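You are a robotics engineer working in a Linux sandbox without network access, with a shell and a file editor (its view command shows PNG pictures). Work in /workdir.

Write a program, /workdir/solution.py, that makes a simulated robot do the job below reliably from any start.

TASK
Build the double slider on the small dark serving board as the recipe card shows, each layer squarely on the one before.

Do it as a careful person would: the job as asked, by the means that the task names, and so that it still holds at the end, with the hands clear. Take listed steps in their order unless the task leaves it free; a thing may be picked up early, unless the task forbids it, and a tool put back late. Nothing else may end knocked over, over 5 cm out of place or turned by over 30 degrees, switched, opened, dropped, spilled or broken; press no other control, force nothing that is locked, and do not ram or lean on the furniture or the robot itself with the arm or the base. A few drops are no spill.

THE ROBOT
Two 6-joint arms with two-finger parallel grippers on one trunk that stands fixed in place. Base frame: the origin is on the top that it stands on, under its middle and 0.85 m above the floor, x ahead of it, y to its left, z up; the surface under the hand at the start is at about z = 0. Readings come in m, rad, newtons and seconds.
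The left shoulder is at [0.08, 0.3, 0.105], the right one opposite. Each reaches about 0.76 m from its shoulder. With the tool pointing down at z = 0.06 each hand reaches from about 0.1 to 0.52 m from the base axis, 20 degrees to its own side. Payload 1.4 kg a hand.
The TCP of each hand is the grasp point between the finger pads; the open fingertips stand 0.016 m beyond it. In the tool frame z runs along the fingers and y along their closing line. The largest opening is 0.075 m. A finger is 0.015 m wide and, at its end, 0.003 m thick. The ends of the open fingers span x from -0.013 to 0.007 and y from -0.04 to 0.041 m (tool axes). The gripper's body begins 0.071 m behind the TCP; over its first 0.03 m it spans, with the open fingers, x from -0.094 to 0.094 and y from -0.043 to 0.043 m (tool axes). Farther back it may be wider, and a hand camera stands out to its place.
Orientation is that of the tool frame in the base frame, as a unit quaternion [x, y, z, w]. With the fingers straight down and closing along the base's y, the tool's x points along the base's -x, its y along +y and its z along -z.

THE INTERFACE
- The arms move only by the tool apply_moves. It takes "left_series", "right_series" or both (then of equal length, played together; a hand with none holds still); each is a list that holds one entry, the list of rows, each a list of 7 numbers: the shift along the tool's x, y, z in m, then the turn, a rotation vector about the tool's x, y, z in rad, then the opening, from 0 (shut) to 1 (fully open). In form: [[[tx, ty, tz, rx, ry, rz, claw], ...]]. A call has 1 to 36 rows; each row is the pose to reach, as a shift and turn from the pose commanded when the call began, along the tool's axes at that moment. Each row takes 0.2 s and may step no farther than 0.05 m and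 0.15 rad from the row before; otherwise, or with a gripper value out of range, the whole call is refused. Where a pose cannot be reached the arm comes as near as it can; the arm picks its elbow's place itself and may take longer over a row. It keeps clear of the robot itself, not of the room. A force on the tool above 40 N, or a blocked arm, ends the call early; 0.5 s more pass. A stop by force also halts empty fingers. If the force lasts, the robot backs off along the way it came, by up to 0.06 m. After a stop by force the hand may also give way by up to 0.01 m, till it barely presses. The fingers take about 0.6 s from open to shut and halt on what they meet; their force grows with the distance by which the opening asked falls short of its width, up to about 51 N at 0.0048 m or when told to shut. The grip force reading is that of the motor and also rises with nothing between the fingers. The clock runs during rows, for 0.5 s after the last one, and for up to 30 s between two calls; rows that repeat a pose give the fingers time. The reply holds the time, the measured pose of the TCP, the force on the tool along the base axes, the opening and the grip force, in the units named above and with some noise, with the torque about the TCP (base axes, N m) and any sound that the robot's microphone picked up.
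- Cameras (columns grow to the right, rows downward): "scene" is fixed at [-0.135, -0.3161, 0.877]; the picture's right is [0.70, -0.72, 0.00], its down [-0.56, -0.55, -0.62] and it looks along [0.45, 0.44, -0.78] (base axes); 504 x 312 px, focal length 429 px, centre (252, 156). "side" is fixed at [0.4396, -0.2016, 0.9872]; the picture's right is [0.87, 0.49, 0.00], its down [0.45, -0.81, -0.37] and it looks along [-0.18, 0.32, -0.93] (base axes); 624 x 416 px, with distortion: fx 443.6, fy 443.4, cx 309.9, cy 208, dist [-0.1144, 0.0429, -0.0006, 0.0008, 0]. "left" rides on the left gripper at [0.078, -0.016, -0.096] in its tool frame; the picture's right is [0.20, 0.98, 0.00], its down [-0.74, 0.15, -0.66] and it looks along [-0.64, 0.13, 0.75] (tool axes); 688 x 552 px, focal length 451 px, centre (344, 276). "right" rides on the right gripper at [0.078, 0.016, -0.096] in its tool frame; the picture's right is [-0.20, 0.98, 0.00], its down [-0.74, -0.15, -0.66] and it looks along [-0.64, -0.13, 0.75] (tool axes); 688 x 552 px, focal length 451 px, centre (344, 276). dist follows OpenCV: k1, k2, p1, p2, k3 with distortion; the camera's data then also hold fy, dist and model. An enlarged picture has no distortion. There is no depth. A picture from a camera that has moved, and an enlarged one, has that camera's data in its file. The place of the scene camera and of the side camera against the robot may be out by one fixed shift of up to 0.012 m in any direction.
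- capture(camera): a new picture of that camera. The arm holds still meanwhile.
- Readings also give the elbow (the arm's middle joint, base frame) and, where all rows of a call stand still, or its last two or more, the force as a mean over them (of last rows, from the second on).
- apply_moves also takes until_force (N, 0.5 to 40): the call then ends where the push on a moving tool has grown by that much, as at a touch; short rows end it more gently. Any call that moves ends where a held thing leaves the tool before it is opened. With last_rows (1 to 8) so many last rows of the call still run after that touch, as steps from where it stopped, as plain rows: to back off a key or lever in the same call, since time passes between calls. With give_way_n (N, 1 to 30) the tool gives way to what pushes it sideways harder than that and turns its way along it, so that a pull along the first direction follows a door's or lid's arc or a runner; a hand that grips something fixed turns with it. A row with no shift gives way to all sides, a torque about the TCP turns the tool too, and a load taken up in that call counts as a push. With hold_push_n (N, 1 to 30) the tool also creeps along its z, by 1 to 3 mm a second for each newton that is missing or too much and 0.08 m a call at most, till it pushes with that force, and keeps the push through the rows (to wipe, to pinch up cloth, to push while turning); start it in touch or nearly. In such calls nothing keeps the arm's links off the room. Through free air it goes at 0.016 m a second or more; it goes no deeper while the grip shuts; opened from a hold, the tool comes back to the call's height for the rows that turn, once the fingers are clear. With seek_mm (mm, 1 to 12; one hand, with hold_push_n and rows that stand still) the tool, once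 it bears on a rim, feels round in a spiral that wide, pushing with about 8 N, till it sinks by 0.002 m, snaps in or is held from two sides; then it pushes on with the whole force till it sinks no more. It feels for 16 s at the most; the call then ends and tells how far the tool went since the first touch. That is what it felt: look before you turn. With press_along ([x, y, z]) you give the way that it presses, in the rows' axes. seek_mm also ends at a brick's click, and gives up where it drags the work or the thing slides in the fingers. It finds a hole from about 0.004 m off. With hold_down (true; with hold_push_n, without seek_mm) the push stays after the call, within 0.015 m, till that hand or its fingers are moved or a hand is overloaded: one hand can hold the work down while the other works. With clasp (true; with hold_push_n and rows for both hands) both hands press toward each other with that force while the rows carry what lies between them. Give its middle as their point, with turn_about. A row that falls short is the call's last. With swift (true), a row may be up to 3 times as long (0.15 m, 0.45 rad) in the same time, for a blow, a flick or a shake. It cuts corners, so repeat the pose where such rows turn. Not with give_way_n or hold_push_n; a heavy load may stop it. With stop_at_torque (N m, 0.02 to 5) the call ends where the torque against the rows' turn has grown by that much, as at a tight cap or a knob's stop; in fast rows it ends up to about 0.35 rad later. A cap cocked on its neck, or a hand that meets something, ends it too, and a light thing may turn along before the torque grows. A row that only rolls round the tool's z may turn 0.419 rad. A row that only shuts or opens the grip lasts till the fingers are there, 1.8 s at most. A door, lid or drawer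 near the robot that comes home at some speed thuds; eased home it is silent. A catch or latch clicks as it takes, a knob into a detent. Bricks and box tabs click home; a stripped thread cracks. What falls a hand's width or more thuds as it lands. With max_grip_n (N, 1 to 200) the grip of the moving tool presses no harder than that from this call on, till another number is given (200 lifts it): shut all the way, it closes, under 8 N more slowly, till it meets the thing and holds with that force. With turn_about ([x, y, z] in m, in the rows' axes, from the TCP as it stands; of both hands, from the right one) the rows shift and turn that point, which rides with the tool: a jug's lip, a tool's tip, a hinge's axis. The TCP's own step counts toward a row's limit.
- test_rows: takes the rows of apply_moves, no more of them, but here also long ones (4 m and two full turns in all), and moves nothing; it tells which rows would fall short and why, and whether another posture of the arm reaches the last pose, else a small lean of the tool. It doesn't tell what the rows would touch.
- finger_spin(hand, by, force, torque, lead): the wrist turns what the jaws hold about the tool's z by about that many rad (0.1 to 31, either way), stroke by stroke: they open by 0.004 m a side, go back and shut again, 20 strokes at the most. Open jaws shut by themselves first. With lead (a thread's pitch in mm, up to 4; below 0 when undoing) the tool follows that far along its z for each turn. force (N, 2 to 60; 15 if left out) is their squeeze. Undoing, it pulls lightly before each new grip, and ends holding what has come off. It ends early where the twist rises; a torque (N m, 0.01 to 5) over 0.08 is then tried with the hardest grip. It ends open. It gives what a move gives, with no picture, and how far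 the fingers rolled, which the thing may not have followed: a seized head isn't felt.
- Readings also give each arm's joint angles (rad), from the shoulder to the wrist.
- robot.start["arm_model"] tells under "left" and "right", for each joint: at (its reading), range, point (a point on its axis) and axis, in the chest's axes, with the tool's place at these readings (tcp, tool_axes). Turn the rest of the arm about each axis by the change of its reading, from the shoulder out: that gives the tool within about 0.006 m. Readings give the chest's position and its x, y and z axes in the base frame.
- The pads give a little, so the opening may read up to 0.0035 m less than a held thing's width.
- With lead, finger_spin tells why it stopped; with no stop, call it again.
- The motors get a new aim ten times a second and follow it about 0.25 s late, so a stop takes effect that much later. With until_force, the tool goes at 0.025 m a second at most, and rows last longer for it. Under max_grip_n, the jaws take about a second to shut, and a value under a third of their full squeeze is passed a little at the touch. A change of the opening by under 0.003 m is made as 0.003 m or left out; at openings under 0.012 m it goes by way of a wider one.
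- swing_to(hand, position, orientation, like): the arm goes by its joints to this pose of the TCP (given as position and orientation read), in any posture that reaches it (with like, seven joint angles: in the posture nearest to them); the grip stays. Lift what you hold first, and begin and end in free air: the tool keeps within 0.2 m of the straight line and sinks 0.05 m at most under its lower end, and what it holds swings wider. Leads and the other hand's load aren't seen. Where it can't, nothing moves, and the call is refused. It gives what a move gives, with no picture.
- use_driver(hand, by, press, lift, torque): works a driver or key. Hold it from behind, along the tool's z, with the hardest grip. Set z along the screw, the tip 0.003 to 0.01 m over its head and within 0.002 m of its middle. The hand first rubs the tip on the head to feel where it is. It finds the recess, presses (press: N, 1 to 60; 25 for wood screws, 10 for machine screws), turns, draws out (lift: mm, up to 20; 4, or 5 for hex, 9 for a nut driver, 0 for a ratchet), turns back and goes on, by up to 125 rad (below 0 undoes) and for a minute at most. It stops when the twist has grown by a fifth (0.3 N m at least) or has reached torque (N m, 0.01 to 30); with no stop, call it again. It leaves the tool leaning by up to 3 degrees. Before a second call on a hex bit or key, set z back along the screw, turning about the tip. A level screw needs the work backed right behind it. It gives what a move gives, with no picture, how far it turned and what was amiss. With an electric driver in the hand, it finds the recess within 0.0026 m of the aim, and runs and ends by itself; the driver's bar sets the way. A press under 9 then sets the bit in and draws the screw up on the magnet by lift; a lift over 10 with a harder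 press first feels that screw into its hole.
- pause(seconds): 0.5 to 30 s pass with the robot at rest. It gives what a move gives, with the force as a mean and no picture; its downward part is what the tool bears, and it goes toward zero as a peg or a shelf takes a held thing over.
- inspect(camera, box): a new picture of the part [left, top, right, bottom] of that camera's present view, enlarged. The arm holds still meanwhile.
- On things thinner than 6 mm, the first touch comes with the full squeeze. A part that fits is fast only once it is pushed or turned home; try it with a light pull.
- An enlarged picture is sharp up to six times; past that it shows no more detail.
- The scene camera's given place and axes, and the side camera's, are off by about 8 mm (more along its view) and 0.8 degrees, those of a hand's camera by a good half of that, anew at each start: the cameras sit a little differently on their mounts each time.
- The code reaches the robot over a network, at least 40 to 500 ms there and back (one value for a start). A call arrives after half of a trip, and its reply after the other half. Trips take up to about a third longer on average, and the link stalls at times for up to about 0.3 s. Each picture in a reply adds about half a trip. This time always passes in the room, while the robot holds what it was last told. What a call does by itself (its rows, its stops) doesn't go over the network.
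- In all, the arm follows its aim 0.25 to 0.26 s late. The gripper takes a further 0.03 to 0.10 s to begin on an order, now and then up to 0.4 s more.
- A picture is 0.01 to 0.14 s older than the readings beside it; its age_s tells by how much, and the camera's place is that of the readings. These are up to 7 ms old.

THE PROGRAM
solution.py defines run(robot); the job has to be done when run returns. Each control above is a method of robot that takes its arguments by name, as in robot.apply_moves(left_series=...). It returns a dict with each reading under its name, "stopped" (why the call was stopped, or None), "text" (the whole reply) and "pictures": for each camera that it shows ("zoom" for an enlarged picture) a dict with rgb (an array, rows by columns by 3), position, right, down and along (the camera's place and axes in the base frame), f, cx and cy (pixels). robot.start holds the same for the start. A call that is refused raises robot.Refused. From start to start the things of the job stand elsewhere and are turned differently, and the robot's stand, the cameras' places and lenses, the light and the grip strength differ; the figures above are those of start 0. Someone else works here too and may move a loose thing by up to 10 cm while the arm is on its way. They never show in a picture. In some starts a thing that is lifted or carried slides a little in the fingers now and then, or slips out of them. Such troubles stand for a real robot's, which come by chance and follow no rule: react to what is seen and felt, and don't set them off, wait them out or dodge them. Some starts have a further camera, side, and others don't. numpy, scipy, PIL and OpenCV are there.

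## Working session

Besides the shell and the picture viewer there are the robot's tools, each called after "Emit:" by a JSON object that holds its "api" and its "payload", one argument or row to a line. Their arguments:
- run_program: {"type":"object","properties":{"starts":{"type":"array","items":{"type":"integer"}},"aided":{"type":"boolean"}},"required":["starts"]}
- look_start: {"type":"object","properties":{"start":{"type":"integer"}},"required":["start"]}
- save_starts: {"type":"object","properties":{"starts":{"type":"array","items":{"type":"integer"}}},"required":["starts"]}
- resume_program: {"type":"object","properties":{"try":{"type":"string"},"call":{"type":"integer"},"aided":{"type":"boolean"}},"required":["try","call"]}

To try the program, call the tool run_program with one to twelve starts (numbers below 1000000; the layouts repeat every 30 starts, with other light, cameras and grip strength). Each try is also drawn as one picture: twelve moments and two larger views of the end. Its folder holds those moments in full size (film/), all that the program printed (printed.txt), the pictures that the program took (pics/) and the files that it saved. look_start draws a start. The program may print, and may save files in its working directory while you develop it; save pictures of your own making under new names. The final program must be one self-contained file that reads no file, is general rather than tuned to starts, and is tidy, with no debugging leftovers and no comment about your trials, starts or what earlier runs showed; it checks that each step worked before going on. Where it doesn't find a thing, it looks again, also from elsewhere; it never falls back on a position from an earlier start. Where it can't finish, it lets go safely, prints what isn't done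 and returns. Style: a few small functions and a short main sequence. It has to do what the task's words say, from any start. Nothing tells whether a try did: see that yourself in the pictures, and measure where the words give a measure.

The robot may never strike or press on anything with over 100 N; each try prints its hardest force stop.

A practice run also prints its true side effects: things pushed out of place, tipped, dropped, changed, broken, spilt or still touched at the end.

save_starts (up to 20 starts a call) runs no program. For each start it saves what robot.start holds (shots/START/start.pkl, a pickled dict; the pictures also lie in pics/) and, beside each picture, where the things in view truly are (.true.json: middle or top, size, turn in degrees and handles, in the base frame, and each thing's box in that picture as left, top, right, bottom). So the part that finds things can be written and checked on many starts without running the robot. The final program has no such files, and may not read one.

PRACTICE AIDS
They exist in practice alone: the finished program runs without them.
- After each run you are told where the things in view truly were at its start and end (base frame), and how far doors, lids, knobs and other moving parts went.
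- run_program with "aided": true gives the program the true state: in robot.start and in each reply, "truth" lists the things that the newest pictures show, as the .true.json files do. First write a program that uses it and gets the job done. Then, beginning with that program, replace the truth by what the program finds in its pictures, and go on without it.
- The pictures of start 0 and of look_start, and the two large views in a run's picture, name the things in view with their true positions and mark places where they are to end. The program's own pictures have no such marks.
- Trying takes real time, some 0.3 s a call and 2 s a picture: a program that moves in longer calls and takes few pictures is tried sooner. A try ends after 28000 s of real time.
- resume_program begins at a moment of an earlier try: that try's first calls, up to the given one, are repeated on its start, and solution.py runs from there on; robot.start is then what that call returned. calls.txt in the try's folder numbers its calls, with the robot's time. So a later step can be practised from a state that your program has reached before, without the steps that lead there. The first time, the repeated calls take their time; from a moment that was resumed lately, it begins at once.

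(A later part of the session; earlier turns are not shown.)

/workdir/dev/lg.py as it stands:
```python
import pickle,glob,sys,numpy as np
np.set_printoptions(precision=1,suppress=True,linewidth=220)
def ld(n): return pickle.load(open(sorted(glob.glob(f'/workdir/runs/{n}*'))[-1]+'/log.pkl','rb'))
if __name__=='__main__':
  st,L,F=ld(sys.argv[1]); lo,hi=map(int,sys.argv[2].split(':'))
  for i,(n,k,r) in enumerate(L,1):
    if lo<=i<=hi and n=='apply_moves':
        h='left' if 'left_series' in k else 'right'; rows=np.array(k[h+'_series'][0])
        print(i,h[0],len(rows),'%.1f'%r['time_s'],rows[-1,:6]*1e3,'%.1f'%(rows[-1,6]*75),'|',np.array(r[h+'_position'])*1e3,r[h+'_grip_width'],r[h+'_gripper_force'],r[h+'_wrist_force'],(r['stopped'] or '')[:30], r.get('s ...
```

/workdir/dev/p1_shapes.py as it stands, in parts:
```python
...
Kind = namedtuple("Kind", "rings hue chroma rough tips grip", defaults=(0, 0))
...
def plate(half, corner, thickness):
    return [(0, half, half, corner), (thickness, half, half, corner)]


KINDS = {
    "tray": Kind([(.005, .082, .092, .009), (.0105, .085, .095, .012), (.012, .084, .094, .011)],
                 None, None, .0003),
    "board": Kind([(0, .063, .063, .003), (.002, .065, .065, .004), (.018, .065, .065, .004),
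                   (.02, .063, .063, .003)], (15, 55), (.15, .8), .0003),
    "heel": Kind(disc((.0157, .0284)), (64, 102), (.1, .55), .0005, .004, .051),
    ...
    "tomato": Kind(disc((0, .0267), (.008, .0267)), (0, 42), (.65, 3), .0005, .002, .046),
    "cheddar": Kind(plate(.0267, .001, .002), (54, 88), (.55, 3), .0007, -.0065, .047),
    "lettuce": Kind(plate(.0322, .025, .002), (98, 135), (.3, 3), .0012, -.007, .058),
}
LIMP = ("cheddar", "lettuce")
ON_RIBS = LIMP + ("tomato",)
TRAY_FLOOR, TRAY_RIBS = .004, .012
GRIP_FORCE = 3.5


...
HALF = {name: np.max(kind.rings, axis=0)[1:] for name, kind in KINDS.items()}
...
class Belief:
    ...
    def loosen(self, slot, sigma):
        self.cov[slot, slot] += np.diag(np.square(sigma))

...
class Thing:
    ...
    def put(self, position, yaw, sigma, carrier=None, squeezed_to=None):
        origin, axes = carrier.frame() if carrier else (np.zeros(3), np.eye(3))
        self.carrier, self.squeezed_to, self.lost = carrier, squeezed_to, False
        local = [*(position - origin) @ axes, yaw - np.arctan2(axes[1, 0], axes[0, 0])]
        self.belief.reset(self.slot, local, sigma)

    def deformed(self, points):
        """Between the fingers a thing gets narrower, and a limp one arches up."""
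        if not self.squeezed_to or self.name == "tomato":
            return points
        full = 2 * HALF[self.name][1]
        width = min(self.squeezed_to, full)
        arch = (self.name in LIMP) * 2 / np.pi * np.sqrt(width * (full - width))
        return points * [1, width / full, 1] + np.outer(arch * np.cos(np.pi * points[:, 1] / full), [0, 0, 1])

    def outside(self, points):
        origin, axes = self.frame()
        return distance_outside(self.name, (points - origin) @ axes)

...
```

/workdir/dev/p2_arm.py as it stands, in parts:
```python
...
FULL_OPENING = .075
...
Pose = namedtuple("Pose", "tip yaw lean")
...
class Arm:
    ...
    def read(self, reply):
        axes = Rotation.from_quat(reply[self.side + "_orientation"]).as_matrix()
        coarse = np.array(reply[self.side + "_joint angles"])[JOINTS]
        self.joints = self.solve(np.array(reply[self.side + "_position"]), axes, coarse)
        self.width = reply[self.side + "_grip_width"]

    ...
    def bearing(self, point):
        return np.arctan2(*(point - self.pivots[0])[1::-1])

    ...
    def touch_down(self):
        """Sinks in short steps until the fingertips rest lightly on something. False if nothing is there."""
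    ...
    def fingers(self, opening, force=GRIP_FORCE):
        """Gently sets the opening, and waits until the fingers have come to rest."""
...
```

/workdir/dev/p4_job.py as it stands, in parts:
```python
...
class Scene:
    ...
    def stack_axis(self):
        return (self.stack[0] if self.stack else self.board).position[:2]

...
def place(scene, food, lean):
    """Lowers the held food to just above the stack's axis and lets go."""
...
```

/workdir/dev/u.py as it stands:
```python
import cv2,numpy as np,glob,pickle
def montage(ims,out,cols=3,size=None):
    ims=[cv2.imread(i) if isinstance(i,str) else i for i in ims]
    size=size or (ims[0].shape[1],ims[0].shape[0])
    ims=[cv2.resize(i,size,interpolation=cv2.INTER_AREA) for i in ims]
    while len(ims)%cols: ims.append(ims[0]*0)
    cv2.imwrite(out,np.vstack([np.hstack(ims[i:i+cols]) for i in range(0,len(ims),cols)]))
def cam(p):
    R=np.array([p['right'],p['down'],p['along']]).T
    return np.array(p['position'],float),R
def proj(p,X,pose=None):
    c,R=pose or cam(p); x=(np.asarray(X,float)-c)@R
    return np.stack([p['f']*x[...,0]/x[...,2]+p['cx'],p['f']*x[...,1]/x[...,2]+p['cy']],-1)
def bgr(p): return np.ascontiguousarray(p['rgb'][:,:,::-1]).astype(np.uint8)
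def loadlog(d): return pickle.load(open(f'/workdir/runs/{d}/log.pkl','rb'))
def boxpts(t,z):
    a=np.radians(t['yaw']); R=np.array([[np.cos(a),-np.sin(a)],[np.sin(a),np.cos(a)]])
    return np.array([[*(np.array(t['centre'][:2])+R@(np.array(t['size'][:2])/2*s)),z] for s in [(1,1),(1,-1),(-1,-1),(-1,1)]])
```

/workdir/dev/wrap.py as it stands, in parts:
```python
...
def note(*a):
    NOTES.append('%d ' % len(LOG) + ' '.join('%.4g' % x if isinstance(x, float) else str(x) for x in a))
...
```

```bash
cd /workdir/dev && cat p4_job.py; cat wrap.py; cat x5.py; cat b.sh build.sh
```

```text
# ---------------------------------------------------------------- the scene

class Scene:
    """All that is known about the things, kept up to date by looking."""

    def __init__(self, robot):
        self.robot, self.belief = robot, Belief()
        self.arms = [Arm(robot, side, self.belief) for side in ("left", "right")]
        self.cameras = {arm: HandCamera(arm) for arm in self.arms}
        self.board = Thing(self.belief, "board")
        self.foods = [Thing(self.belief, name) for name in RECIPE]
        self.trays = [Thing(self.belief, "tray") for _ in range(2)]
        self.stack, self.handled, self.busy, self.taken_at = [], set(), None, None

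    def known(self):
        return [t for t in [self.board] + self.foods + self.trays
                if not (t.lost or t.carrier is self.board and self.board.lost)]

    def held(self):
        return next((food for food in self.known() if food.squeezed_to), None)

    def stack_top(self):
        return (self.stack[-1] if self.stack else self.board).top

    def stack_axis(self):
        return (self.stack[0] if self.stack else self.board).position[:2]

    def travel_height(self):
        return max([.05] + [food.top + .022 for food in self.foods if food.carrier is self.board])

    def floor_at(self, point):
        if not self.board.lost and self.board.outside(point) < 0:
            return HEIGHT["board"]
        return TRAY_FLOOR if any(tray.lost or tray.outside(point) < 0 for tray in self.trays) else 0

    def look(self, arm):
        """Takes a picture, follows the known things in it and searches it for the lost ones."""
        view = self.cameras[arm].capture(empty=not self.held())
        for thing in set(self.known()) - set(self.stack):
            self.belief.loosen(thing.slot, (.002, .0003, .001, .02) if thing.squeezed_to else (.0003, .0003, 0, .003))
        before, held = self.belief.state(), self.held()
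        filled = held and filling(view, held)
        note("    fill", float(filled or 0))
        support = self.follow(view, self.known())
        first = dict(support)
        gone = [t for t, s in support.items() if s.fit < .4 and s.cover > .35 and t not in self.stack + [held]
                and np.linalg.norm(t.position - view.camera()[0]) < .3]
        if held and filled + support.get(held, Support()).fit < .8:
            gone.append(held)
        if gone:
            self.belief.restore(before)
            for thing in gone:
                thing.lost = True
            support = self.follow(view, self.known())
        for group in ([self.board], self.foods, self.trays):
            support.update(self.search(view, group))
        debug(self, view, support, {t: first.get(t, Support()) for t in gone})
        return support

    def follow(self, view, wanted):
        view.off_board[:] = 1
        if not self.board.lost and in_front(view, self.board, view.camera()):
            blank_out(view.off_board, silhouette(view, self.board, view.camera())[1], 3)
        return align(view, self.belief, self.known(), [t for t in wanted if t not in self.stack[:-1]])

    def sightings(self, view, name):
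        """Where in the view a thing of that name may be, apart from the things already known."""
        free, camera = view.free.copy(), view.camera()
        for thing in self.known():
            if thing.name != "tray" and (thing is not self.board or name == "tray") and in_front(view, thing, camera):
                blank_out(free, silhouette(view, thing, camera)[1], 2)
        if name in ("tray", "board"):
            free[view.chroma > .85] = 0
            laid_out = [food.position for food in self.foods if not (food.lost or food.carrier)]
            found = [c for c in candidates(view, name, 0, free)
                     if name == "board" or any(np.linalg.norm(c.position - p) < .08 for p in laid_out)]
            return distinct(found, .05)[:4]
        found = candidates(view, name, TRAY_RIBS if name in ON_RIBS else TRAY_FLOOR, free)
        if self.stack and not self.board.lost and not self.held() and any(f.name == name for f in self.handled):
            found += [c for c in candidates(view, name, self.stack_top(), view.free)
                      if np.linalg.norm(c.position[:2] - self.stack_axis()) < .03]
        return distinct(found, .03)[:4]

    def search(self, view, group):
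        """Tries the sightings of lost things, best first, and keeps those whose outline fits."""
        support = {}
        found = [c for name in {t.name for t in group if t.lost} for c in self.sightings(view, name)]
        for sighting in sorted(found, key=lambda c: -c.score):
            lost = [t for t in group if t.lost and t.name == sighting.name]
            if not lost or any(not t.lost and np.linalg.norm(t.position - sighting.position) < .03
                               and t not in self.stack for t in group):
                continue
            thing = min(lost, key=lambda t: np.linalg.norm(t.position - sighting.position) if t.ever_seen else .12)
            before, carrier, outcomes = self.belief.state(), thing.carrier, []
            for yaw in sighting.yaw + np.pi / 2 * np.arange(2 if thing.name == "tray" else 1):
                self.suppose(view, thing, sighting.position, yaw)
                fitted = self.follow(view, [thing]).get(thing, Support())
                merit = fitted.fit + (ribbing(view, thing) if thing.name == "tray" else 0)
                outcomes.append((merit, fitted, self.belief.state()))
                self.belief.restore(before)
            _, best, state = max(outcomes, key=lambda outcome: outcome[0])
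            note("    try", thing.name, sighting.score, sighting.position * 1e3, *["%.2f %.2f/%.2f" % (o[0], *o[1]) for o in outcomes])
            if best.fit > .68 and best.cover > .45:
                self.belief.restore(state)
                support[thing], thing.ever_seen = best, True
            else:
                thing.lost, thing.carrier = True, carrier
        return support

    def suppose(self, view, thing, position, yaw):
        """Puts the thing where it was sighted, resting on whatever is there."""
        height, carrier = 0, None
        if thing is self.board:
            yaw = thing.yaw + wrap(4 * (yaw - thing.yaw)) / 4
        elif thing.name != "tray":
            height = max(self.floor_at(position), position[2] * (position[2] > HEIGHT["board"]))
            height = TRAY_RIBS if height == TRAY_FLOOR and thing.name in ON_RIBS else height
            carrier = self.board if height >= HEIGHT["board"] else None
        ray = position - view.camera()[0]
        doubt = .004 if thing in self.handled else .0004 * (thing.name in RECIPE) + .0001
        thing.put(position + ray * (height - position[2]) / ray[2], yaw, (.03, .03, doubt, .3), carrier)

    def hints(self, name):
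        """Where the fixed cameras see something like the thing."""
        found = []
        for camera in sorted({"scene", "side"} & set(self.robot.start["pictures"])):
            found += self.sightings(View(self.robot.capture(camera=camera)["pictures"][camera]), name)
        return [c.position for c in distinct(found, .08)[:3]]

    def use(self, arm):
        """Only one arm is out at a time; the other waits beside its base."""
        if self.busy not in (None, arm):
            self.withdraw(self.busy)
        if arm and self.busy is not arm and not self.cameras[arm].finger_views:
            self.withdraw(arm, 0)
        self.busy = arm

    def withdraw(self, arm, outward=.2):
        bearing = outward * np.sign(arm.pivots[0, 1])
        rest = Pose(np.r_[arm.pivots[0, :2] + .21 * turn(bearing)[:2, 0], .11], bearing, 0)
        self.travel(arm, rest)

    def travel(self, arm, pose):
        """Up over everything, then across."""
        high, now = self.travel_height(), arm.pose
        way = [shifted(now, height=high)] * int(now.tip[2] < high - .004)
        return arm.move(*way, pose, stride=.018 if self.held() else .028)

    def survey(self, spot):
        """Looks at a spot from close to the nearest arm's base, where nothing can be in the way."""
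        arm = self.busy if self.held() else min(self.arms, key=lambda a: np.linalg.norm(a.pivots[0] - spot))
        bearing, distance = arm.bearing(spot), np.linalg.norm((spot - arm.pivots[0])[:2])
        lean = np.clip(np.arctan2(distance - .12, .21) - .45, 0, .55)
        aside = np.sign(arm.pivots[0, 1]) * (distance < .2)
        for radius in np.arange(.19, .28, .015):
            place = arm.pivots[0, :2] + radius * turn(bearing + .6 * aside)[:2, 0]
            pose = Pose(np.r_[place, .11 + .06 * lean], bearing - aside, lean)
            if arm.reaches(pose):
                self.use(arm)
                self.travel(arm, pose)
                self.look(arm)
                return

    def spots(self, thing):
        if thing.ever_seen:
            yield thing.position
        yield from self.hints(thing.name)
        if not self.held():
            self.use(None)
            yield from self.hints(thing.name)
        for arm, distance, bearing in product(self.arms, (.25, .42), (.1, -.4, -.9, -1.3)):
            yield arm.pivots[0] + distance * turn(bearing * np.sign(arm.pivots[0, 1]))[:, 0]

    def locate(self, *alike):
        """Looks around until one of these things is found, and gives it."""
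        spots = self.spots(alike[0])
        while all(thing.lost for thing in alike):
            spot = next(spots, None)
            if spot is None:
                raise GiveUp("I cannot find the " + alike[0].name)
            note("survey", alike[0].name, spot * 1e3)
            self.survey(spot)
        return next(thing for thing in alike if not thing.lost)


# ---------------------------------------------------------------- picking and placing

SIDESTEPS = np.linspace(-.004, .004, 33)


def approach_opening(food):
    return min(FULL_OPENING, 2 * HALF[food.name][0] + (.011 if food.name in ON_RIBS else .015))


def finger_room(scene, food, tips, yaw):
    """How far the open fingertips stay from the food, from other things and from the trays' rims."""
    half = approach_opening(food) / 2
    corners = tips[:, None] + np.array(list(product((-.007, .007), (-half - .002, half + .002), [0]))) @ turn(yaw).T
    rooms = [half - HALF[food.name][1] - np.abs((tips - food.position) @ turn(yaw)[:, 1])]
    for thing in scene.known():
        if thing is not food and thing.top > tips[0, 2] - .0015:
            outside = thing.outside(corners)
            rooms.append((np.abs(outside + .0017) - .0017 if thing.name == "tray" else outside).min(1) - .002)
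    return np.min(rooms, axis=0)


def clears_stack(scene, pose):
    hand = hand_outline(pose)
    return not np.any((np.linalg.norm(hand[:, :2] - scene.stack_axis(), axis=1) < .06)
                      & (hand[:, 2] < scene.stack_top() + .015))


def grip_poses(scene, arm, food, lean):
    """Ways to take the food, best first. A limp slice is pinched across the ribs that it lies on."""
    position, bearing = food.position, arm.bearing(food.position)
    on_stack = food.carrier is scene.board and position[2] > scene.stack_top() - .005
    floor = scene.stack_top() if on_stack else scene.floor_at(position)
    height = max(position[2] + KINDS[food.name].tips, floor + (-.001 if food.name in LIMP else .0015))
    tray = next((t for t in scene.trays if not t.lost and t.outside(position) < 0), None)
    yaws = bearing + np.radians(np.arange(-96, 97, 6))
    if food.name in LIMP:
        yaws = tray.yaw + np.array([1, -1]) * np.pi / 2 if tray else food.yaw + np.arange(4) * np.pi / 2
    if food.name == "cheddar":
        yaws = yaws + wrap(4 * (food.yaw - yaws)) / 4
    ranked = []
    for yaw in yaws:
        tips = np.r_[position[:2], height + .006 * np.sin(lean)] + np.outer(SIDESTEPS, turn(yaw)[:, 1])
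        room = finger_room(scene, food, tips, yaw) - .1 * np.abs(SIDESTEPS)
        pose = Pose(tips[room.argmax()], yaw, lean)
        cost = abs(wrap(yaw - bearing)) - 200 * room.max() - 100 * min(arm.clearance(pose), .015)
        if tray and food.name in ON_RIBS:
            cost += 2 * abs(np.cos(yaw - tray.yaw))
        ranked.append((cost, pose))
    return [pose for _, pose in sorted(ranked, key=lambda entry: entry[0])]


def plan(scene, food):
    """The arm and the most upright grip with which both the food and the stack are in reach."""
    high = scene.travel_height()
    arms = sorted(scene.arms, key=lambda a: np.linalg.norm(a.pivots[0] - food.position))
    for leans, arm in product((np.arange(0, .46, .05), np.arange(.5, .76, .05)), arms):
        for lean in leans:
            over = Pose(np.r_[scene.stack_axis(), high], arm.bearing(scene.board.position), lean)
            if arm.reaches(over) and arm.reaches(shifted(over, -.015)):
                for pose in grip_poses(scene, arm, food, lean)[:8]:
                    if arm.reaches(pose) and arm.reaches(shifted(pose, height=high)) and clears_stack(scene, pose):
                        return arm, pose
    raise GiveUp("no arm reaches both the %s and the board" % food.name)


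def standing_back(arm, pose, back, height):
    views = [shifted(pose, share * back, height) for share in (1, .6, .3, 0)]
    return next((view for view in views if arm.reaches(view)), views[-1])


def approach(scene, arm, aim, needed, back, hover):
    """Closes in on the pose aim(), with a look after each move. False if something moved or is in the way."""
    def unchanged(goal, slack):
        support = scene.look(arm)
        return all(t in support and not t.lost for t in needed) and np.linalg.norm(aim().tip - goal.tip) < slack

    goal = aim()
    scene.travel(arm, standing_back(arm, goal, back, max(scene.travel_height(), .06)))
    if not unchanged(goal, .02):
        note("approach broken at a distance")
        return False
    for rise, stride, tries, tolerance in ((hover, .012, 4, .0012), (0, .006, 2, .002)):
        for _ in range(tries):
            goal = aim()
            arm.settle(shifted(goal, height=goal.tip[2] + rise), stride=stride)
            if not unchanged(goal, .008):
                note("approach broken", rise)
                return False
            miss = (arm.pose.tip - aim().tip - [0, 0, rise]) @ turn(goal.yaw)
            note("  miss", rise, miss * 1e3)
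            if np.all(np.abs(miss) < [.0025, tolerance, .003 if rise else .002]):
                break
    note("arrived", (arm.pose.tip - aim().tip) * 1e3)
    return np.all(np.abs(miss) < [.005, .004, .003])


def pick(scene, food):
    """Takes the food up. Gives the lean of the grip, or None if the food is not in the hand."""
    arm, pose = plan(scene, food)
    note("plan", food.name, arm.side, pose.lean, wrap(pose.yaw - arm.bearing(pose.tip)), arm.clearance(pose))
    scene.use(arm)
    arm.fingers(approach_opening(food))

    def aim():
        return min(grip_poses(scene, arm, food, pose.lean), key=lambda p: abs(wrap(p.yaw - pose.yaw)))

    if not approach(scene, arm, aim, [food], .035, food.top + .012 - pose.tip[2]):
        return None
    now = scene.taken_at = arm.pose
    arm.fingers(KINDS[food.name].grip)
    if arm.width > KINDS[food.name].grip + (.003 if food.name in LIMP else .008):
        note("too wide", arm.width)
        arm.fingers(approach_opening(food))
        return None
    arm.level, across = arm.tool()[1].T @ turn(now.yaw), turn(now.yaw)[:, 1]
    centred = food.position - across * (across @ (food.position - now.tip))
    food.put(centred, now.yaw, (.002, .0005, .001, .03), arm, arm.width)
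    note("taken", scene.belief.mean[food.slot] * 1e3, arm.width)
    scene.handled.add(food)
    above = shifted(now, height=max(scene.travel_height(), now.tip[2] + .025))
    arm.move(above, standing_back(arm, above, .03, above.tip[2]), stride=.008)
    scene.look(arm)
    note("held", scene.belief.mean[food.slot] * 1e3, arm.width)
    return pose.lean if scene.held() else None


def place(scene, food, lean):
    """Lowers the held food to just above the stack's axis and lets go."""
    arm = scene.busy

    def aim():
        yaw, held = arm.bearing(scene.board.position), scene.belief.mean[food.slot][:3]
        tip = np.r_[scene.stack_axis(), scene.stack_top() + .002] - turn(yaw) @ held
        tip[2] = max(tip[2], scene.stack_top() + .002 + .006 * np.sin(lean))
        poses = [Pose(tip + [0, 0, .03 * more], yaw, lean + more) for more in np.arange(0, .36, .05)]
        return next((p for p in poses if arm.reaches(shifted(p, height=p.tip[2] + .012))), poses[-1])

    for _ in range(5):
        scene.locate(scene.board)
        if scene.held() and approach(scene, arm, aim, [food, scene.board], .055, .012):
            break
        if not scene.held():
            return
    else:
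        raise GiveUp("I cannot bring the %s over the board" % food.name)
    note("release", scene.belief.mean[food.slot] * 1e3, arm.width)
    food.put(np.r_[food.position[:2], scene.stack_top()], food.yaw, (.003, .003, .001, .1), scene.board)
    arm.fingers(FULL_OPENING)
    above = shifted(arm.pose, height=food.top + .01)
    arm.move(above, standing_back(arm, above, .04, food.top + .02), stride=.01)
    scene.look(arm)
    note("placed", scene.belief.mean[food.slot] * 1e3)


def sits_squarely(scene, food):
    return not food.lost and food.carrier is scene.board and abs(food.position[2] - scene.stack_top()) < .006 \
        and np.linalg.norm(food.position[:2] - scene.stack_axis()) < (.007 if scene.stack else .02)


def add_layer(scene, name):
    spare = [food for food in scene.foods if food.name == name and food not in scene.stack]
    for _ in range(8):
        food = scene.locate(*([f for f in spare if f in scene.handled] or spare))
        scene.locate(scene.board)
        if sits_squarely(scene, food):
            scene.stack.append(food)
            return
        lean = pick(scene, food)
        if lean is not None:
            place(scene, food, lean)
    raise GiveUp("the %s will not sit squarely on the stack" % name)


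def let_go(scene):
    """Lays down whatever is still held where it was taken, and clears the hands."""
    if scene.held():
        scene.travel(scene.busy, shifted(scene.taken_at, height=scene.travel_height()))
        scene.busy.move(shifted(scene.taken_at, height=scene.taken_at.tip[2] + .002), stride=.008)
        scene.busy.fingers(approach_opening(scene.held()))
    scene.use(None)


def run(robot):
    scene = Scene(robot)
    try:
        for name in RECIPE:
            add_layer(scene, name)
    except (GiveUp, robot.Refused) as reason:
        print("Not done: %s. Still to be stacked: %s." % (reason, ", ".join(RECIPE[len(scene.stack):])))
    let_go(scene)


# ======== development wrapper
import pickle, traceback, os, re
LOG, NOTES, FRAMES = [], [], []
np.set_printoptions(precision=1, suppress=True, linewidth=200)
def note(*a):
    NOTES.append('%d ' % len(LOG) + ' '.join('%.4g' % x if isinstance(x, float) else str(x) for x in a))
def debug(world, view, support, gone={}):
    view.arm = view.hand.arm
    note('  look', view.arm.side[0], *['%s %.2f/%.2f' % (t.name[:3], *s) for t, s in support.items()], *['GONE-%s %.2f/%.2f' % (t.name, *s) for t, s in gone.items()])
    cam = view.camera(); im = (255 * (np.clip(view.rgb[:, :, ::-1], 0, 255) / 255) ** .7).astype(np.uint8).copy()
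    for t in world.known():
        o, a = t.frame()
        if ((o + SURFACE[t.name] @ a.T - cam[0]) @ cam[1][:, 2]).min() < .02: continue
        px = silhouette(view, t, cam)[1]
        col = (128, 128, 128) if t not in support else (255, 255, 0) if support[t][0] > .5 else (255, 0, 255)
        cv2.polylines(im, [(np.clip(px, -2e3, 2e3) * 16).astype(np.int32)], True, col, 1, cv2.LINE_AA, 4)
    cv2.putText(im, '%d %s' % (len(LOG), view.arm.side), (5, 540), 0, 1, (0, 255, 255), 2)
    os.makedirs(OUT + 'dbg', exist_ok=True); cv2.imwrite(OUT + 'dbg/%03d.jpg' % len(LOG), im[:, :], [1, 85])
    FRAMES.append((len(LOG), view.arm.side, view.arm.tool(), [(t.name, t.position, t.yaw, type(t.carrier).__name__) for t in world.known()]))
OUT = ''
class Rec:
    def __init__(s, r): s.r = r; s.start = r.start; s.Refused = r.Refused; s.first = r.start
    def __getattr__(s, n):
        def f(**k):
            rep = getattr(s.r, n)(**k); LOG.append((n, k, rep))
            if n == 'apply_moves':
                for l in rep['text'].split('\n'):
                    if not re.match(r'(time_s|left_|right_|chest|stops so far|(left|right) joints allow)', l): note('SAYS', l[:170])
            return rep
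        return f
_run = run
def run(robot):
    try: _run(Rec(robot))
    except Exception: note(traceback.format_exc()); print(traceback.format_exc()[-600:])
    finally:
        open(OUT + 'notes.txt', 'w').write('\n'.join(NOTES) + '\n')
        if not OUT: pickle.dump((robot.start, LOG, FRAMES), open('log.pkl', 'wb'))

def tr(robot, name, near):
    t = sorted([t for t in LOG[-1][2]['truth'] if name in t['name']], key=lambda t: np.linalg.norm(np.array(t['centre'][:2]) - near[:2]))
    t = t[0] if t else None
    return t and '%s top %d %s %s' % ([round(1e3*v) for v in t['centre']], round(1e3*t.get('top_z', 0)), [round(1e3*c[2]) for c in t.get('own_corners', [])], t.get('lies_open'))

def trial(scene, k, home, grip):
    robot, food, arm = scene.robot, scene.foods[k], scene.arms[0]
    scene.locate(food)
    tray = next(t for t in scene.trays if not t.lost and t.outside(food.position) < 0)
    wide = .074 if k == 1 else .064
    scene.use(arm); arm.fingers(wide)
    yaw = min(tray.yaw + np.array([0, np.pi]), key=lambda y: abs(wrap(y - arm.bearing(food.position))))
    if k != 1: yaw += wrap(4 * (food.yaw - yaw)) / 4
    aim = lambda: Pose(np.r_[food.position[:2], .0165], yaw, 0)
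    ok = approach(scene, arm, aim, [food], .035, .012)
    at = aim(); home.setdefault(k, at.tip); T = lambda: tr(robot, food.name, arm.pose.tip)
    touched = arm.touch_down(); z = arm.pose.tip[2]
    note('X', food.name, grip, ok, touched, (arm.pose.tip - aim().tip) * 1e3, T(), tr(robot, 'garnish', at.tip))
    arm.fingers(grip, 10)
    food.lost = True
    note('X  closed', arm.width, T(), tr(robot, 'garnish', at.tip))
    debug(scene, scene.cameras[arm].capture(False), {})
    arm.move(shifted(at, height=.06), stride=.008); a = T()
    b = arm.bearing(at.tip) - .6
    arm.move(Pose(np.r_[arm.pivots[0, :2] + .33 * turn(b)[:2, 0], .06], b, .15), stride=.018)
    debug(scene, scene.cameras[arm].capture(False), {})
    robot.pause(seconds=8)
    arm.move(shifted(at, height=.06), stride=.018); note('X  lifted', arm.width, a, '|', T())
    arm.settle(at._replace(tip=np.r_[home[k][:2], z + .002]), stride=.008); b = T()
    arm.fingers(wide)
    arm.move(shifted(arm.pose, height=.03), shifted(at, .03, .06), stride=.01); note('X  left', b, '|', T())
    scene.look(arm)

def run(robot):
    scene = Scene(robot); home = {}
    scene.locate(scene.foods[1]); scene.locate(scene.foods[4])
    for k, grip in ((1, .024), (4, .026), (1, .021), (4, .022), (1, .018), (4, .018)):
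        trial(scene, k, home, grip)
sh /workdir/dev/build.sh p1_shapes.py p2_arm.py p3_see.py p4_job.py
cd /workdir/dev; cat "$@" wrap.py > ../solution.py; python3 -c "import ast;ast.parse(open('../solution.py').read())"
```

```bash
cd /workdir/dev && cp p1_shapes.py p1_v3.py && cp p2_arm.py p2_v3.py && cp p3_see.py p3_v3.py && cp p4_job.py p4_v3.py && python3 - <<'E'
import re
p=open('p1_shapes.py').read()
p=p.replace('''    "cheddar": Kind(plate(.0267, .001, .002), (54, 88), (.55, 3), .0007, -.0065, .047),
    "lettuce": Kind(plate(.0322, .025, .002), (98, 135), (.3, 3), .0012, -.007, .058),''','''    "cheddar": Kind(plate(.0267, .001, .002), (54, 88), (.55, 3), .0007, .0045, .025),
    "lettuce": Kind(plate(.0318, .026, .002), (98, 135), (.3, 3), .0012, .0045, .024),''')
p=p.replace("GRIP_FORCE = 3.5\n","GRIP_FORCE, FOLD_FORCE = 3.5, 10\n")
p=p.replace('''a limp one arches up."""''','''a limp one folds up like a tent."""''')
p=p.replace("arch = (self.name in LIMP) * 2 / np.pi * np.sqrt(width * (full - width))","ridge = (self.name in LIMP) * .45 * np.sqrt(full ** 2 - width ** 2)").replace("np.outer(arch *","np.outer(ridge *")
open('p1_shapes.py','w').write(p)
p=open('p4_job.py').read()
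p=p.replace('''    return min(FULL_OPENING, 2 * HALF[food.name][0] + (.011 if food.name in ON_RIBS else .015))''','''    return min(FULL_OPENING, 2 * HALF[food.name][0] + (.008 if food.name in LIMP else .013))''')
p=p.replace('''        if thing is not food and thing.top > tips[0, 2] - .0015:''','''        if thing is not food and thing.top > min(tips[0, 2], food.top) - .0015:''')
p=p.replace('''A limp slice is pinched across the ribs that it lies on."""''','''The fingers close along the ribs to fold a limp slice, across them for a tomato."""''')
p=p.replace('''floor + (-.001 if food.name in LIMP else .0015))''','''floor + .0015)''')
p=p.replace('''yaws = tray.yaw + np.array([1, -1]) * np.pi / 2 if tray else''','''yaws = tray.yaw + np.array([0, np.pi]) if tray else''')
p=p.replace('''        if tray and food.name in ON_RIBS:
            cost''','''        if tray and food.name == "tomato":
            cost''')
p=p.replace('''            over = Pose(np.r_[scene.stack_axis(), high], arm.bearing(scene.board.position), lean)
''','''            tilt = .3 * (food.name in LIMP)
            over = Pose(np.r_[scene.stack_axis(), high], arm.bearing(scene.board.position), lean + tilt)
''')
p=p.replace('''    now = scene.taken_at = arm.pose
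    arm.fingers(KINDS[food.name].grip)
    if arm.width > KINDS[food.name].grip + (.003 if food.name in LIMP else .008):''','''    if food.name in LIMP and not arm.touch_down():
        note("no touch")
        return None
    now = scene.taken_at = arm.pose
    arm.fingers(KINDS[food.name].grip, FOLD_FORCE if food.name in LIMP else GRIP_FORCE)
    if arm.width > KINDS[food.name].grip + .008:''')
p=p.replace('''    food.put(centred, now.yaw,''','''    centred[2] = now.tip[2] if food.name in LIMP else centred[2]
    food.put(centred, now.yaw,''')
open('p4_job.py','w').write(p)
E
sh b.sh; cat sm.py sh.py tt.py | head -80
```

```text
"""sm.py RUN : summary of each try in a run"""
import sys,glob,re,pickle,numpy as np
for d in sorted(glob.glob(f'/workdir/runs/{sys.argv[1]}*')):
    N=open(d+'/notes.txt').read().split('\n'); out=[]
    for l in N:
        w=l.split()
        if len(w)<2: continue
        if w[1]=='plan': out.append('\n  %s %s %s%.2f/%.1f'%(w[0],w[2][:3],w[3][0],float(w[4]),float(w[5])))
        elif w[1] in('taken','held','release','placed'): out.append(w[1][0].upper()+','.join('%.0f'%float(x) for x in re.findall(r'-?[\d.]+',l.split('[')[1].split(']')[0])[:3]))
        elif w[1]=='miss': out.append('m' if float(w[2]) else 'd')
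        elif w[1]=='survey': out.append('S'+w[2][:3])
        elif w[1] in('approach','too','Traceback'): out.append('<'+' '.join(w)+'>')
        elif w[1]=='SAYS': out.append('{'+w[0]+' '+' '.join(w[2:])[:38]+'}')
        for g in re.findall(r'GONE-(\w+)',l): out.append('%s:GONE-%s'%(w[0],g[:3]))
    print(d[14:],*out)
import sys
from u import *
d=sorted(glob.glob(f'/workdir/runs/{sys.argv[1]}*'))[-1]
lo,hi=[int(a) for a in sys.argv[2].split(':')]
f=[x for x in sorted(glob.glob(d+'/dbg/*.jpg')) if lo<=int(x[-7:-4])<=hi]
cols=int(sys.argv[3]) if len(sys.argv)>3 else 4; W=int(sys.argv[4]) if len(sys.argv)>4 else 1600
ims=[]
for x in f:
    im=cv2.imread(x)[:400]; cv2.putText(im,x[-7:-4],(5,390),0,1,(0,255,255),2); ims.append(im)
w=W//cols; montage(ims,'/workdir/dev/m.png',cols,(w,int(w*400/688)))
import sys
from lg import *
st,L,F=ld(sys.argv[1]); lo,hi=map(int,sys.argv[2].split(':')); nm=sys.argv[3]; last=None
for i,(n,k,r) in enumerate(L,1):
    if lo<=i<=hi and 'truth' in r:
        s=[]
        for t in r['truth']:
            if nm in t['name']:
                s.append('%s top %s %s %s'%([round(1e3*v) for v in t['centre']],round(1e3*t.get('top_z',0)),[round(1e3*c[2]) for c in t.get('own_corners',[])],t.get('lies_open',t.get('turn',''))))
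        if s!=last: print(i,n[:3],*s)
        last=s
```

Emit:
{"api": "run_program", "payload": {
  "starts": [7],
  "aided": true
}}

```text
start 7: the program ran to its end; ended at 277 s after 216 calls; force stops 0; side effects: none; picture: runs/023_start7/film.png
truly, at the start (base frame, m): slider heel middle [0.278, -0.222, 0.012]; lettuce leaf middle [0.317, 0.185, 0.013], its own corners [[0.292, 0.21, 0.013], [0.294, 0.159, 0.013], [0.342, 0.161, 0.013], [0.34, 0.21, 0.013]], 100% lying open; tomato slice middle [0.228, 0.182, 0.017]; slider patty middle [0.277, -0.303, 0.011]; slider patty middle [0.369, -0.301, 0.01]; cheddar slice middle [0.23, 0.102, 0.013], its own corners [[0.202, 0.128, 0.013], [0.204, 0.075, 0.013], [0.257, 0.076, 0.013], [0.256, 0.13, 0.013]], 100% lying open; cheddar slice middle [0.32, 0.105, 0.013], its own corners [[0.291, 0.129, 0.013], [0.296, 0.076, 0.013], [0.349, 0.081, 0.013], [0.344, 0.134, 0.013]], 100% lying open; slider crown middle [0.369, -0.225, 0.015]; serving board middle [0.274, -0.064, 0.01], turned 104.0 degrees; bun tray middle [0.322, -0.263, 0.006], turned -92.0 degrees; garnish tray middle [0.274, 0.144, 0.006], turned -88.0 degrees; recipe card middle [0.653, -0.033, 0.133], turned -90.0 degrees
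truly, at the end (base frame, m): slider heel middle [0.276, -0.063, 0.028]; lettuce leaf middle [0.281, -0.071, 0.036], its own corners [[0.247, -0.065, 0.036], [0.276, -0.106, 0.033], [0.314, -0.077, 0.033], [0.286, -0.038, 0.036]], 100% lying open; tomato slice middle [0.228, 0.182, 0.017]; slider patty middle [0.277, -0.303, 0.011]; slider patty middle [0.369, -0.301, 0.01]; cheddar slice middle [0.23, 0.102, 0.013], its own corners [[0.203, 0.128, 0.013], [0.204, 0.075, 0.013], [0.257, 0.076, 0.013], [0.256, 0.13, 0.013]], 100% lying open; cheddar slice middle [0.32, 0.105, 0.013], its own corners [[0.291, 0.129, 0.013], [0.296, 0.076, 0.013], [0.349, 0.081, 0.013], [0.344, 0.134, 0.013]], 100% lying open; slider crown middle [0.369, -0.225, 0.015]; serving board middle [0.274, -0.064, 0.01], turned 104.0 degrees; bun tray middle [0.322, -0.263, 0.006], turned -92.0 degrees; garnish tray middle [0.274, 0.144, 0.006], turned -88.0 degrees
Not done: the lettuce will not sit squarely on the stack. Still to be stacked: lettuce, tomato, patty, cheddar, patty, cheddar, crown.
```

```bash
cd /workdir/dev && python3 sm.py 023; sed -n 1,140p ../runs/023_start7/notes.txt | cut -c1-200 | tail -90; python3 tt.py 023 30:90 lettuce
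```

```text
023_start7 Shee Sboa 
  9 hee r0.00/0.3 m d T-2,-0,-5 H-3,-0,-6 m m d R-4,0,-5 P2,1,20 Slet 
  42 let l0.00/-1.1 m m d T-0,-0,0 H-9,-0,-1 m d R-10,-0,0 P6,-7,36 
  75 let r0.00/-0.3 m m d 
  96 let r0.00/-0.3 m d 
  115 let r0.00/-0.3 m d 
  136 let r0.00/-0.3 m d 
  156 let r0.00/-0.3 m d 
  176 let r0.00/-0.3 m d 
  196 let r0.00/-0.3 m d
42     fill 0
42     try cheddar 0.98401475 [318. 108.  12.] 1.00 1.00/0.76
42     try lettuce 0.9736567 [314. 188.  12.] 1.00 1.00/1.00
42     try tomato 0.8212669 [230. 184.  12.] 0.97 0.97/0.60
42     try tray 0.4692077 [288. 138.   0.] 0.57 0.57/0.54 2.00 1.00/0.51
42   look l boa 0.81/0.26 che 1.00/0.76 che 1.00/0.76 let 1.00/1.00 tom 0.97/0.60 tra 1.00/0.51
42 plan lettuce left 0 -1.129 0.1588
45     fill 0
45   look l tom 0.72/0.74 boa 0.87/0.19 che 0.91/1.00 let 0.90/1.00 tra 0.97/0.76
49     fill 0
49   look l tom 0.60/0.72 boa 0.92/0.15 che 0.95/1.00 let 0.93/1.00 tra 0.95/0.51
49   miss 0.0095 [-2.8  0.  -1.2]
51     fill 0
51   look l tom 0.63/0.77 boa 0.62/0.15 che 0.50/0.16 che 1.00/1.00 let 1.00/1.00 tra 0.95/0.47
51   miss 0.0095 [0.3 0.4 1.2]
54     fill 0
54   look l tom 0.56/0.64 boa 1.00/0.13 che 1.00/1.00 let 0.94/1.00 tra 0.95/0.47
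54   miss 0 [ 0.  -1.   0.6]
54 arrived [-1.  -0.   0.6]
59    touch [16.6 15.4 13.5 13.1 12.7 12.7] 6.6
60 taken [-0.  -0.2  0.1  0. ] 0.0226
62     fill 0.9824
62   look l let 0.45/0.71 tom 0.80/1.00 che 0.94/0.63 che 0.22/0.19 tra 0.96/0.62
62 held [-9.  -0.1 -0.7 -1.5] 0.0222
64     fill 1
64   look l let 0.48/0.71 boa 0.87/0.70 pat 1.00/0.45 che 1.00/0.08 tra 0.81/0.40
68     fill 1
68   look l let 0.47/0.71 hee 1.00/0.74 boa 0.99/0.49 pat 1.00/0.54 tra 0.80/0.51
68   miss 0.012 [-0.6 -0.6 -0.2]
72     fill 0.9996
72   look l let 0.56/0.71 hee 1.00/0.68 boa 0.99/0.49 pat 1.00/0.58 tra 0.78/0.41
72   miss 0 [ 0.8 -0.7 -0.5]
72 arrived [-0.1 -1.1 -0.5]
72 release [-9.7 -0.   0.2 -9. ] 0.0222
75     fill 0
75   look l let 0.77/1.00 hee 1.00/0.18 cro 0.62/0.66 boa 0.91/0.75 tra 0.94/0.27
75 placed [    5.5    -6.7    35.5 -1302.2]
75 plan lettuce right 0 -0.2877 0.1423
79     fill 0
79   look r let 0.97/1.00 hee 1.00/0.19 cro 0.74/0.35 boa 1.00/0.75 che 1.00/0.15 tra 0.83/0.18 tra 0.00/0.08
81     fill 0
81   look r let 0.97/1.00 hee 1.00/0.25 boa 1.00/0.45 tra 0.93/0.09 tra 1.00/0.09
81   miss 0.0095 [-0.2  2.   0.4]
83     fill 0
83   look r let 0.97/1.00 hee 1.00/0.24 boa 1.00/0.46 tra 0.88/0.10 tra 1.00/0.08
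83   miss 0.0095 [0.3 0.2 0.2]
86     fill 0
86   look r let 0.97/1.00 hee 1.00/0.17 boa 1.00/0.43 tra 1.00/0.07 tra 1.00/0.06
86   miss 0 [ 0.  -1.1 -0. ]
86 arrived [ 0.5 -0.9 -0. ]
96 no touch
96 plan lettuce right 0 -0.3042 0.1409
99     fill 0
99   look r let 0.97/1.00 hee 1.00/0.22 cro 0.68/0.35 boa 0.98/0.76 tra 0.57/0.19 tra 1.00/0.08
101     fill 0
101   look r let 0.97/1.00 hee 1.00/0.26 boa 1.00/0.45 tra 0.68/0.12 tra 1.00/0.07
101   miss 0.0095 [-1.1  0.8  0.1]
105     fill 0
105   look r let 0.97/1.00 hee 1.00/0.19 boa 1.00/0.43 tra 1.00/0.07 tra 1.00/0.06
105   miss 0 [ 0.2 -0.3 -1. ]
105 arrived [ 0.3 -0.2 -1. ]
115 no touch
115 plan lettuce right 0 -0.3042 0.1412
118     fill 0
118   look r let 0.96/1.00 hee 0.92/0.21 cro 0.71/0.39 boa 0.99/0.78 tra 0.69/0.18 tra 1.00/0.08
122     fill 0
122   look r let 0.97/1.00 hee 1.00/0.24 boa 0.99/0.44 tra 0.78/0.11 tra 1.00/0.07
122   miss 0.0095 [-1.2 -0.2 -1.4]
126     fill 0
126   look r let 0.97/1.00 hee 1.00/0.17 boa 1.00/0.43 tra 0.92/0.08 tra 1.00/0.06
126   miss 0 [-1.8 -0.5 -0.7]
126 arrived [-1.4 -1.3 -0.7]
136 no touch
136 plan lettuce right 0 -0.3046 0.1411
139     fill 0
139   look r let 0.96/1.00 hee 1.00/0.22 cro 0.71/0.39 boa 1.00/0.76 tra 0.67/0.19 tra 1.00/0.09
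143     fill 0
143   look r let 0.95/1.00 hee 1.00/0.27 boa 1.00/0.45 tra 0.78/0.11 tra 1.00/0.07
143   miss 0.0095 [-0.4  0.6  0.7]
146     fill 0
146   look r let 0.97/1.00 hee 1.00/0.19 boa 1.00/0.42 tra 0.92/0.07 tra 1.00/0.06
146   miss 0 [-0.2 -1.  -0.3]
146 arrived [ 0.4 -1.  -0.3]
156 no touch
156 plan lettuce right 0 -0.3034 0.1411
159     fill 0
159   look r let 0.96/1.00 hee 1.00/0.24 cro 0.68/0.35 boa 1.00/0.77 tra 0.86/0.17 tra 1.00/0.08
163     fill 0
163   look r let 0.95/1.00 hee 1.00/0.27 boa 1.00/0.45 tra 0.78/0.11 tra 1.00/0.07
163   miss 0.0095 [-1.4  0.3 -0.2]
30 cap [317, 185, 13] top 14 [13, 13, 13, 13] 1.0
60 app [316, 189, 29] top 49 [14, 28, 30, 16] 0.5
61 app [316, 214, 73] top 94 [58, 72, 75, 60] 0.51
63 app [247, -16, 75] top 98 [59, 76, 78, 61] 0.53
65 app [278, -66, 67] top 89 [50, 67, 69, 53] 0.53
66 app [278, -66, 66] top 89 [50, 67, 69, 52] 0.53
67 app [278, -66, 65] top 88 [48, 66, 68, 51] 0.53
69 app [278, -66, 53] top 74 [38, 52, 55, 40] 0.54
70 app [279, -69, 55] top 77 [39, 55, 57, 41] 0.53
71 app [278, -67, 53] top 74 [37, 52, 54, 39] 0.54
73 app [281, -71, 36] top 39 [36, 33, 33, 36] 1.0
```

```bash
cd /workdir/dev && python3 sh.py 023 54:86 3 1800
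```

```text
(no output)
```

View /workdir/dev/m.png

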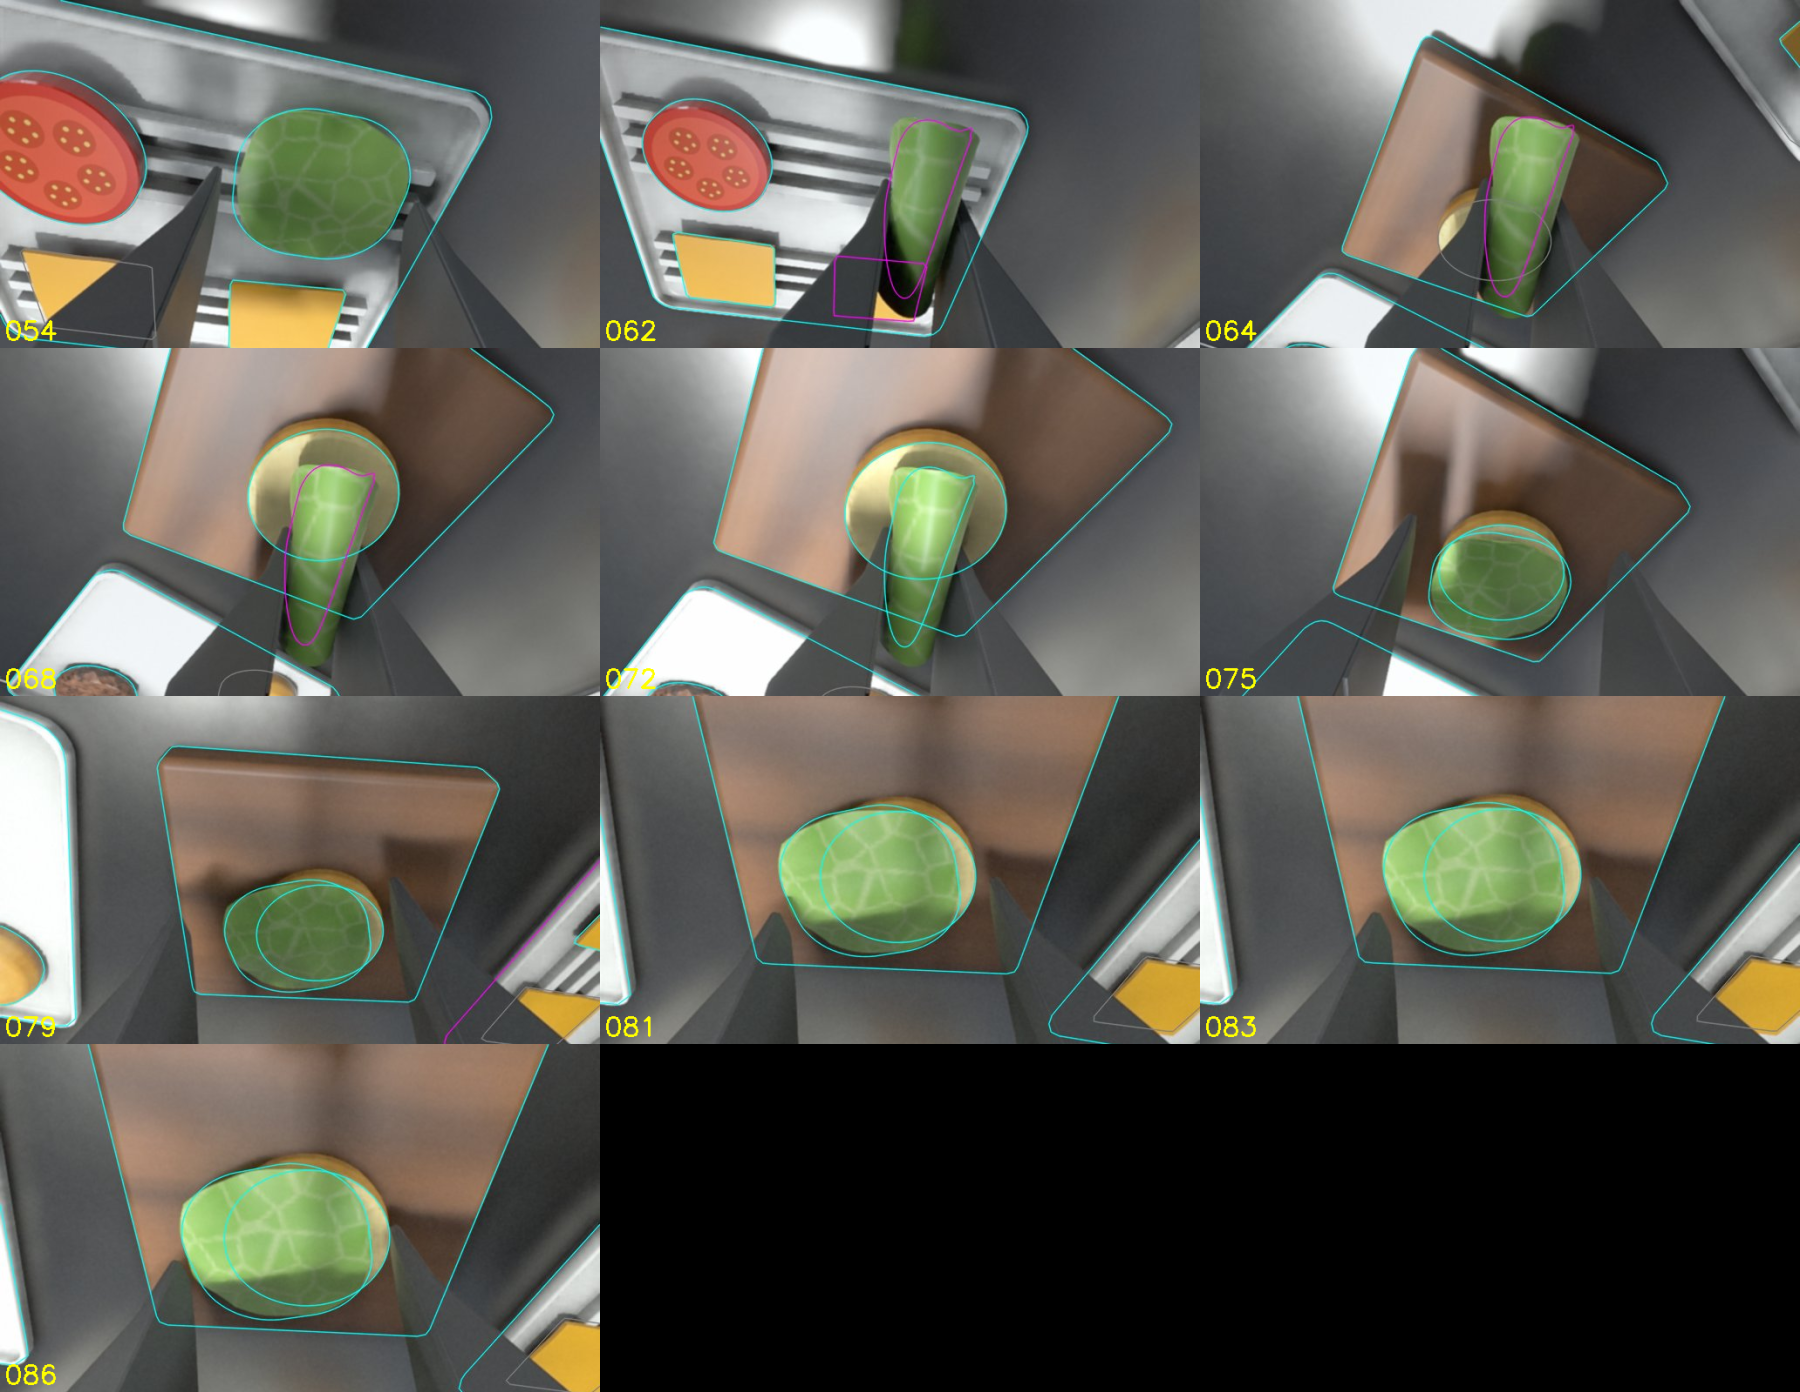

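```bash
cd /workdir/dev && python3 - <<'E'
p=open('p4_job.py').read()
p=p.replace('''            self.belief.loosen(thing.slot, (.002, .0003, .001, .02) if thing.squeezed_to else (.0003, .0003, 0, .003))
''','''            self.belief.loosen(thing.slot, thing.drift())
''')
p=p.replace('''food.put(centred, now.yaw, (.002, .0005, .001, .03), arm, arm.width)''','''food.put(centred, now.yaw, [1e-4] * 4, arm, arm.width)''')
open('p4_job.py','w').write(p)
p=open('p1_shapes.py').read()
p=p.replace('''    def outside(self, points):''','''    def drift(self):
        """How far it may shift between two looks. A folded slice rocks in the fingers, but keeps its place."""
        if not self.squeezed_to:
            return .0003, .0003, 0, .003
        return (0, 0, 0, .02) if self.name in LIMP else (.0025, .0005, .0012, .03)

    def outside(self, points):''')
open('p1_shapes.py','w').write(p)
E
sh b.sh
```

```text
(no output)
```

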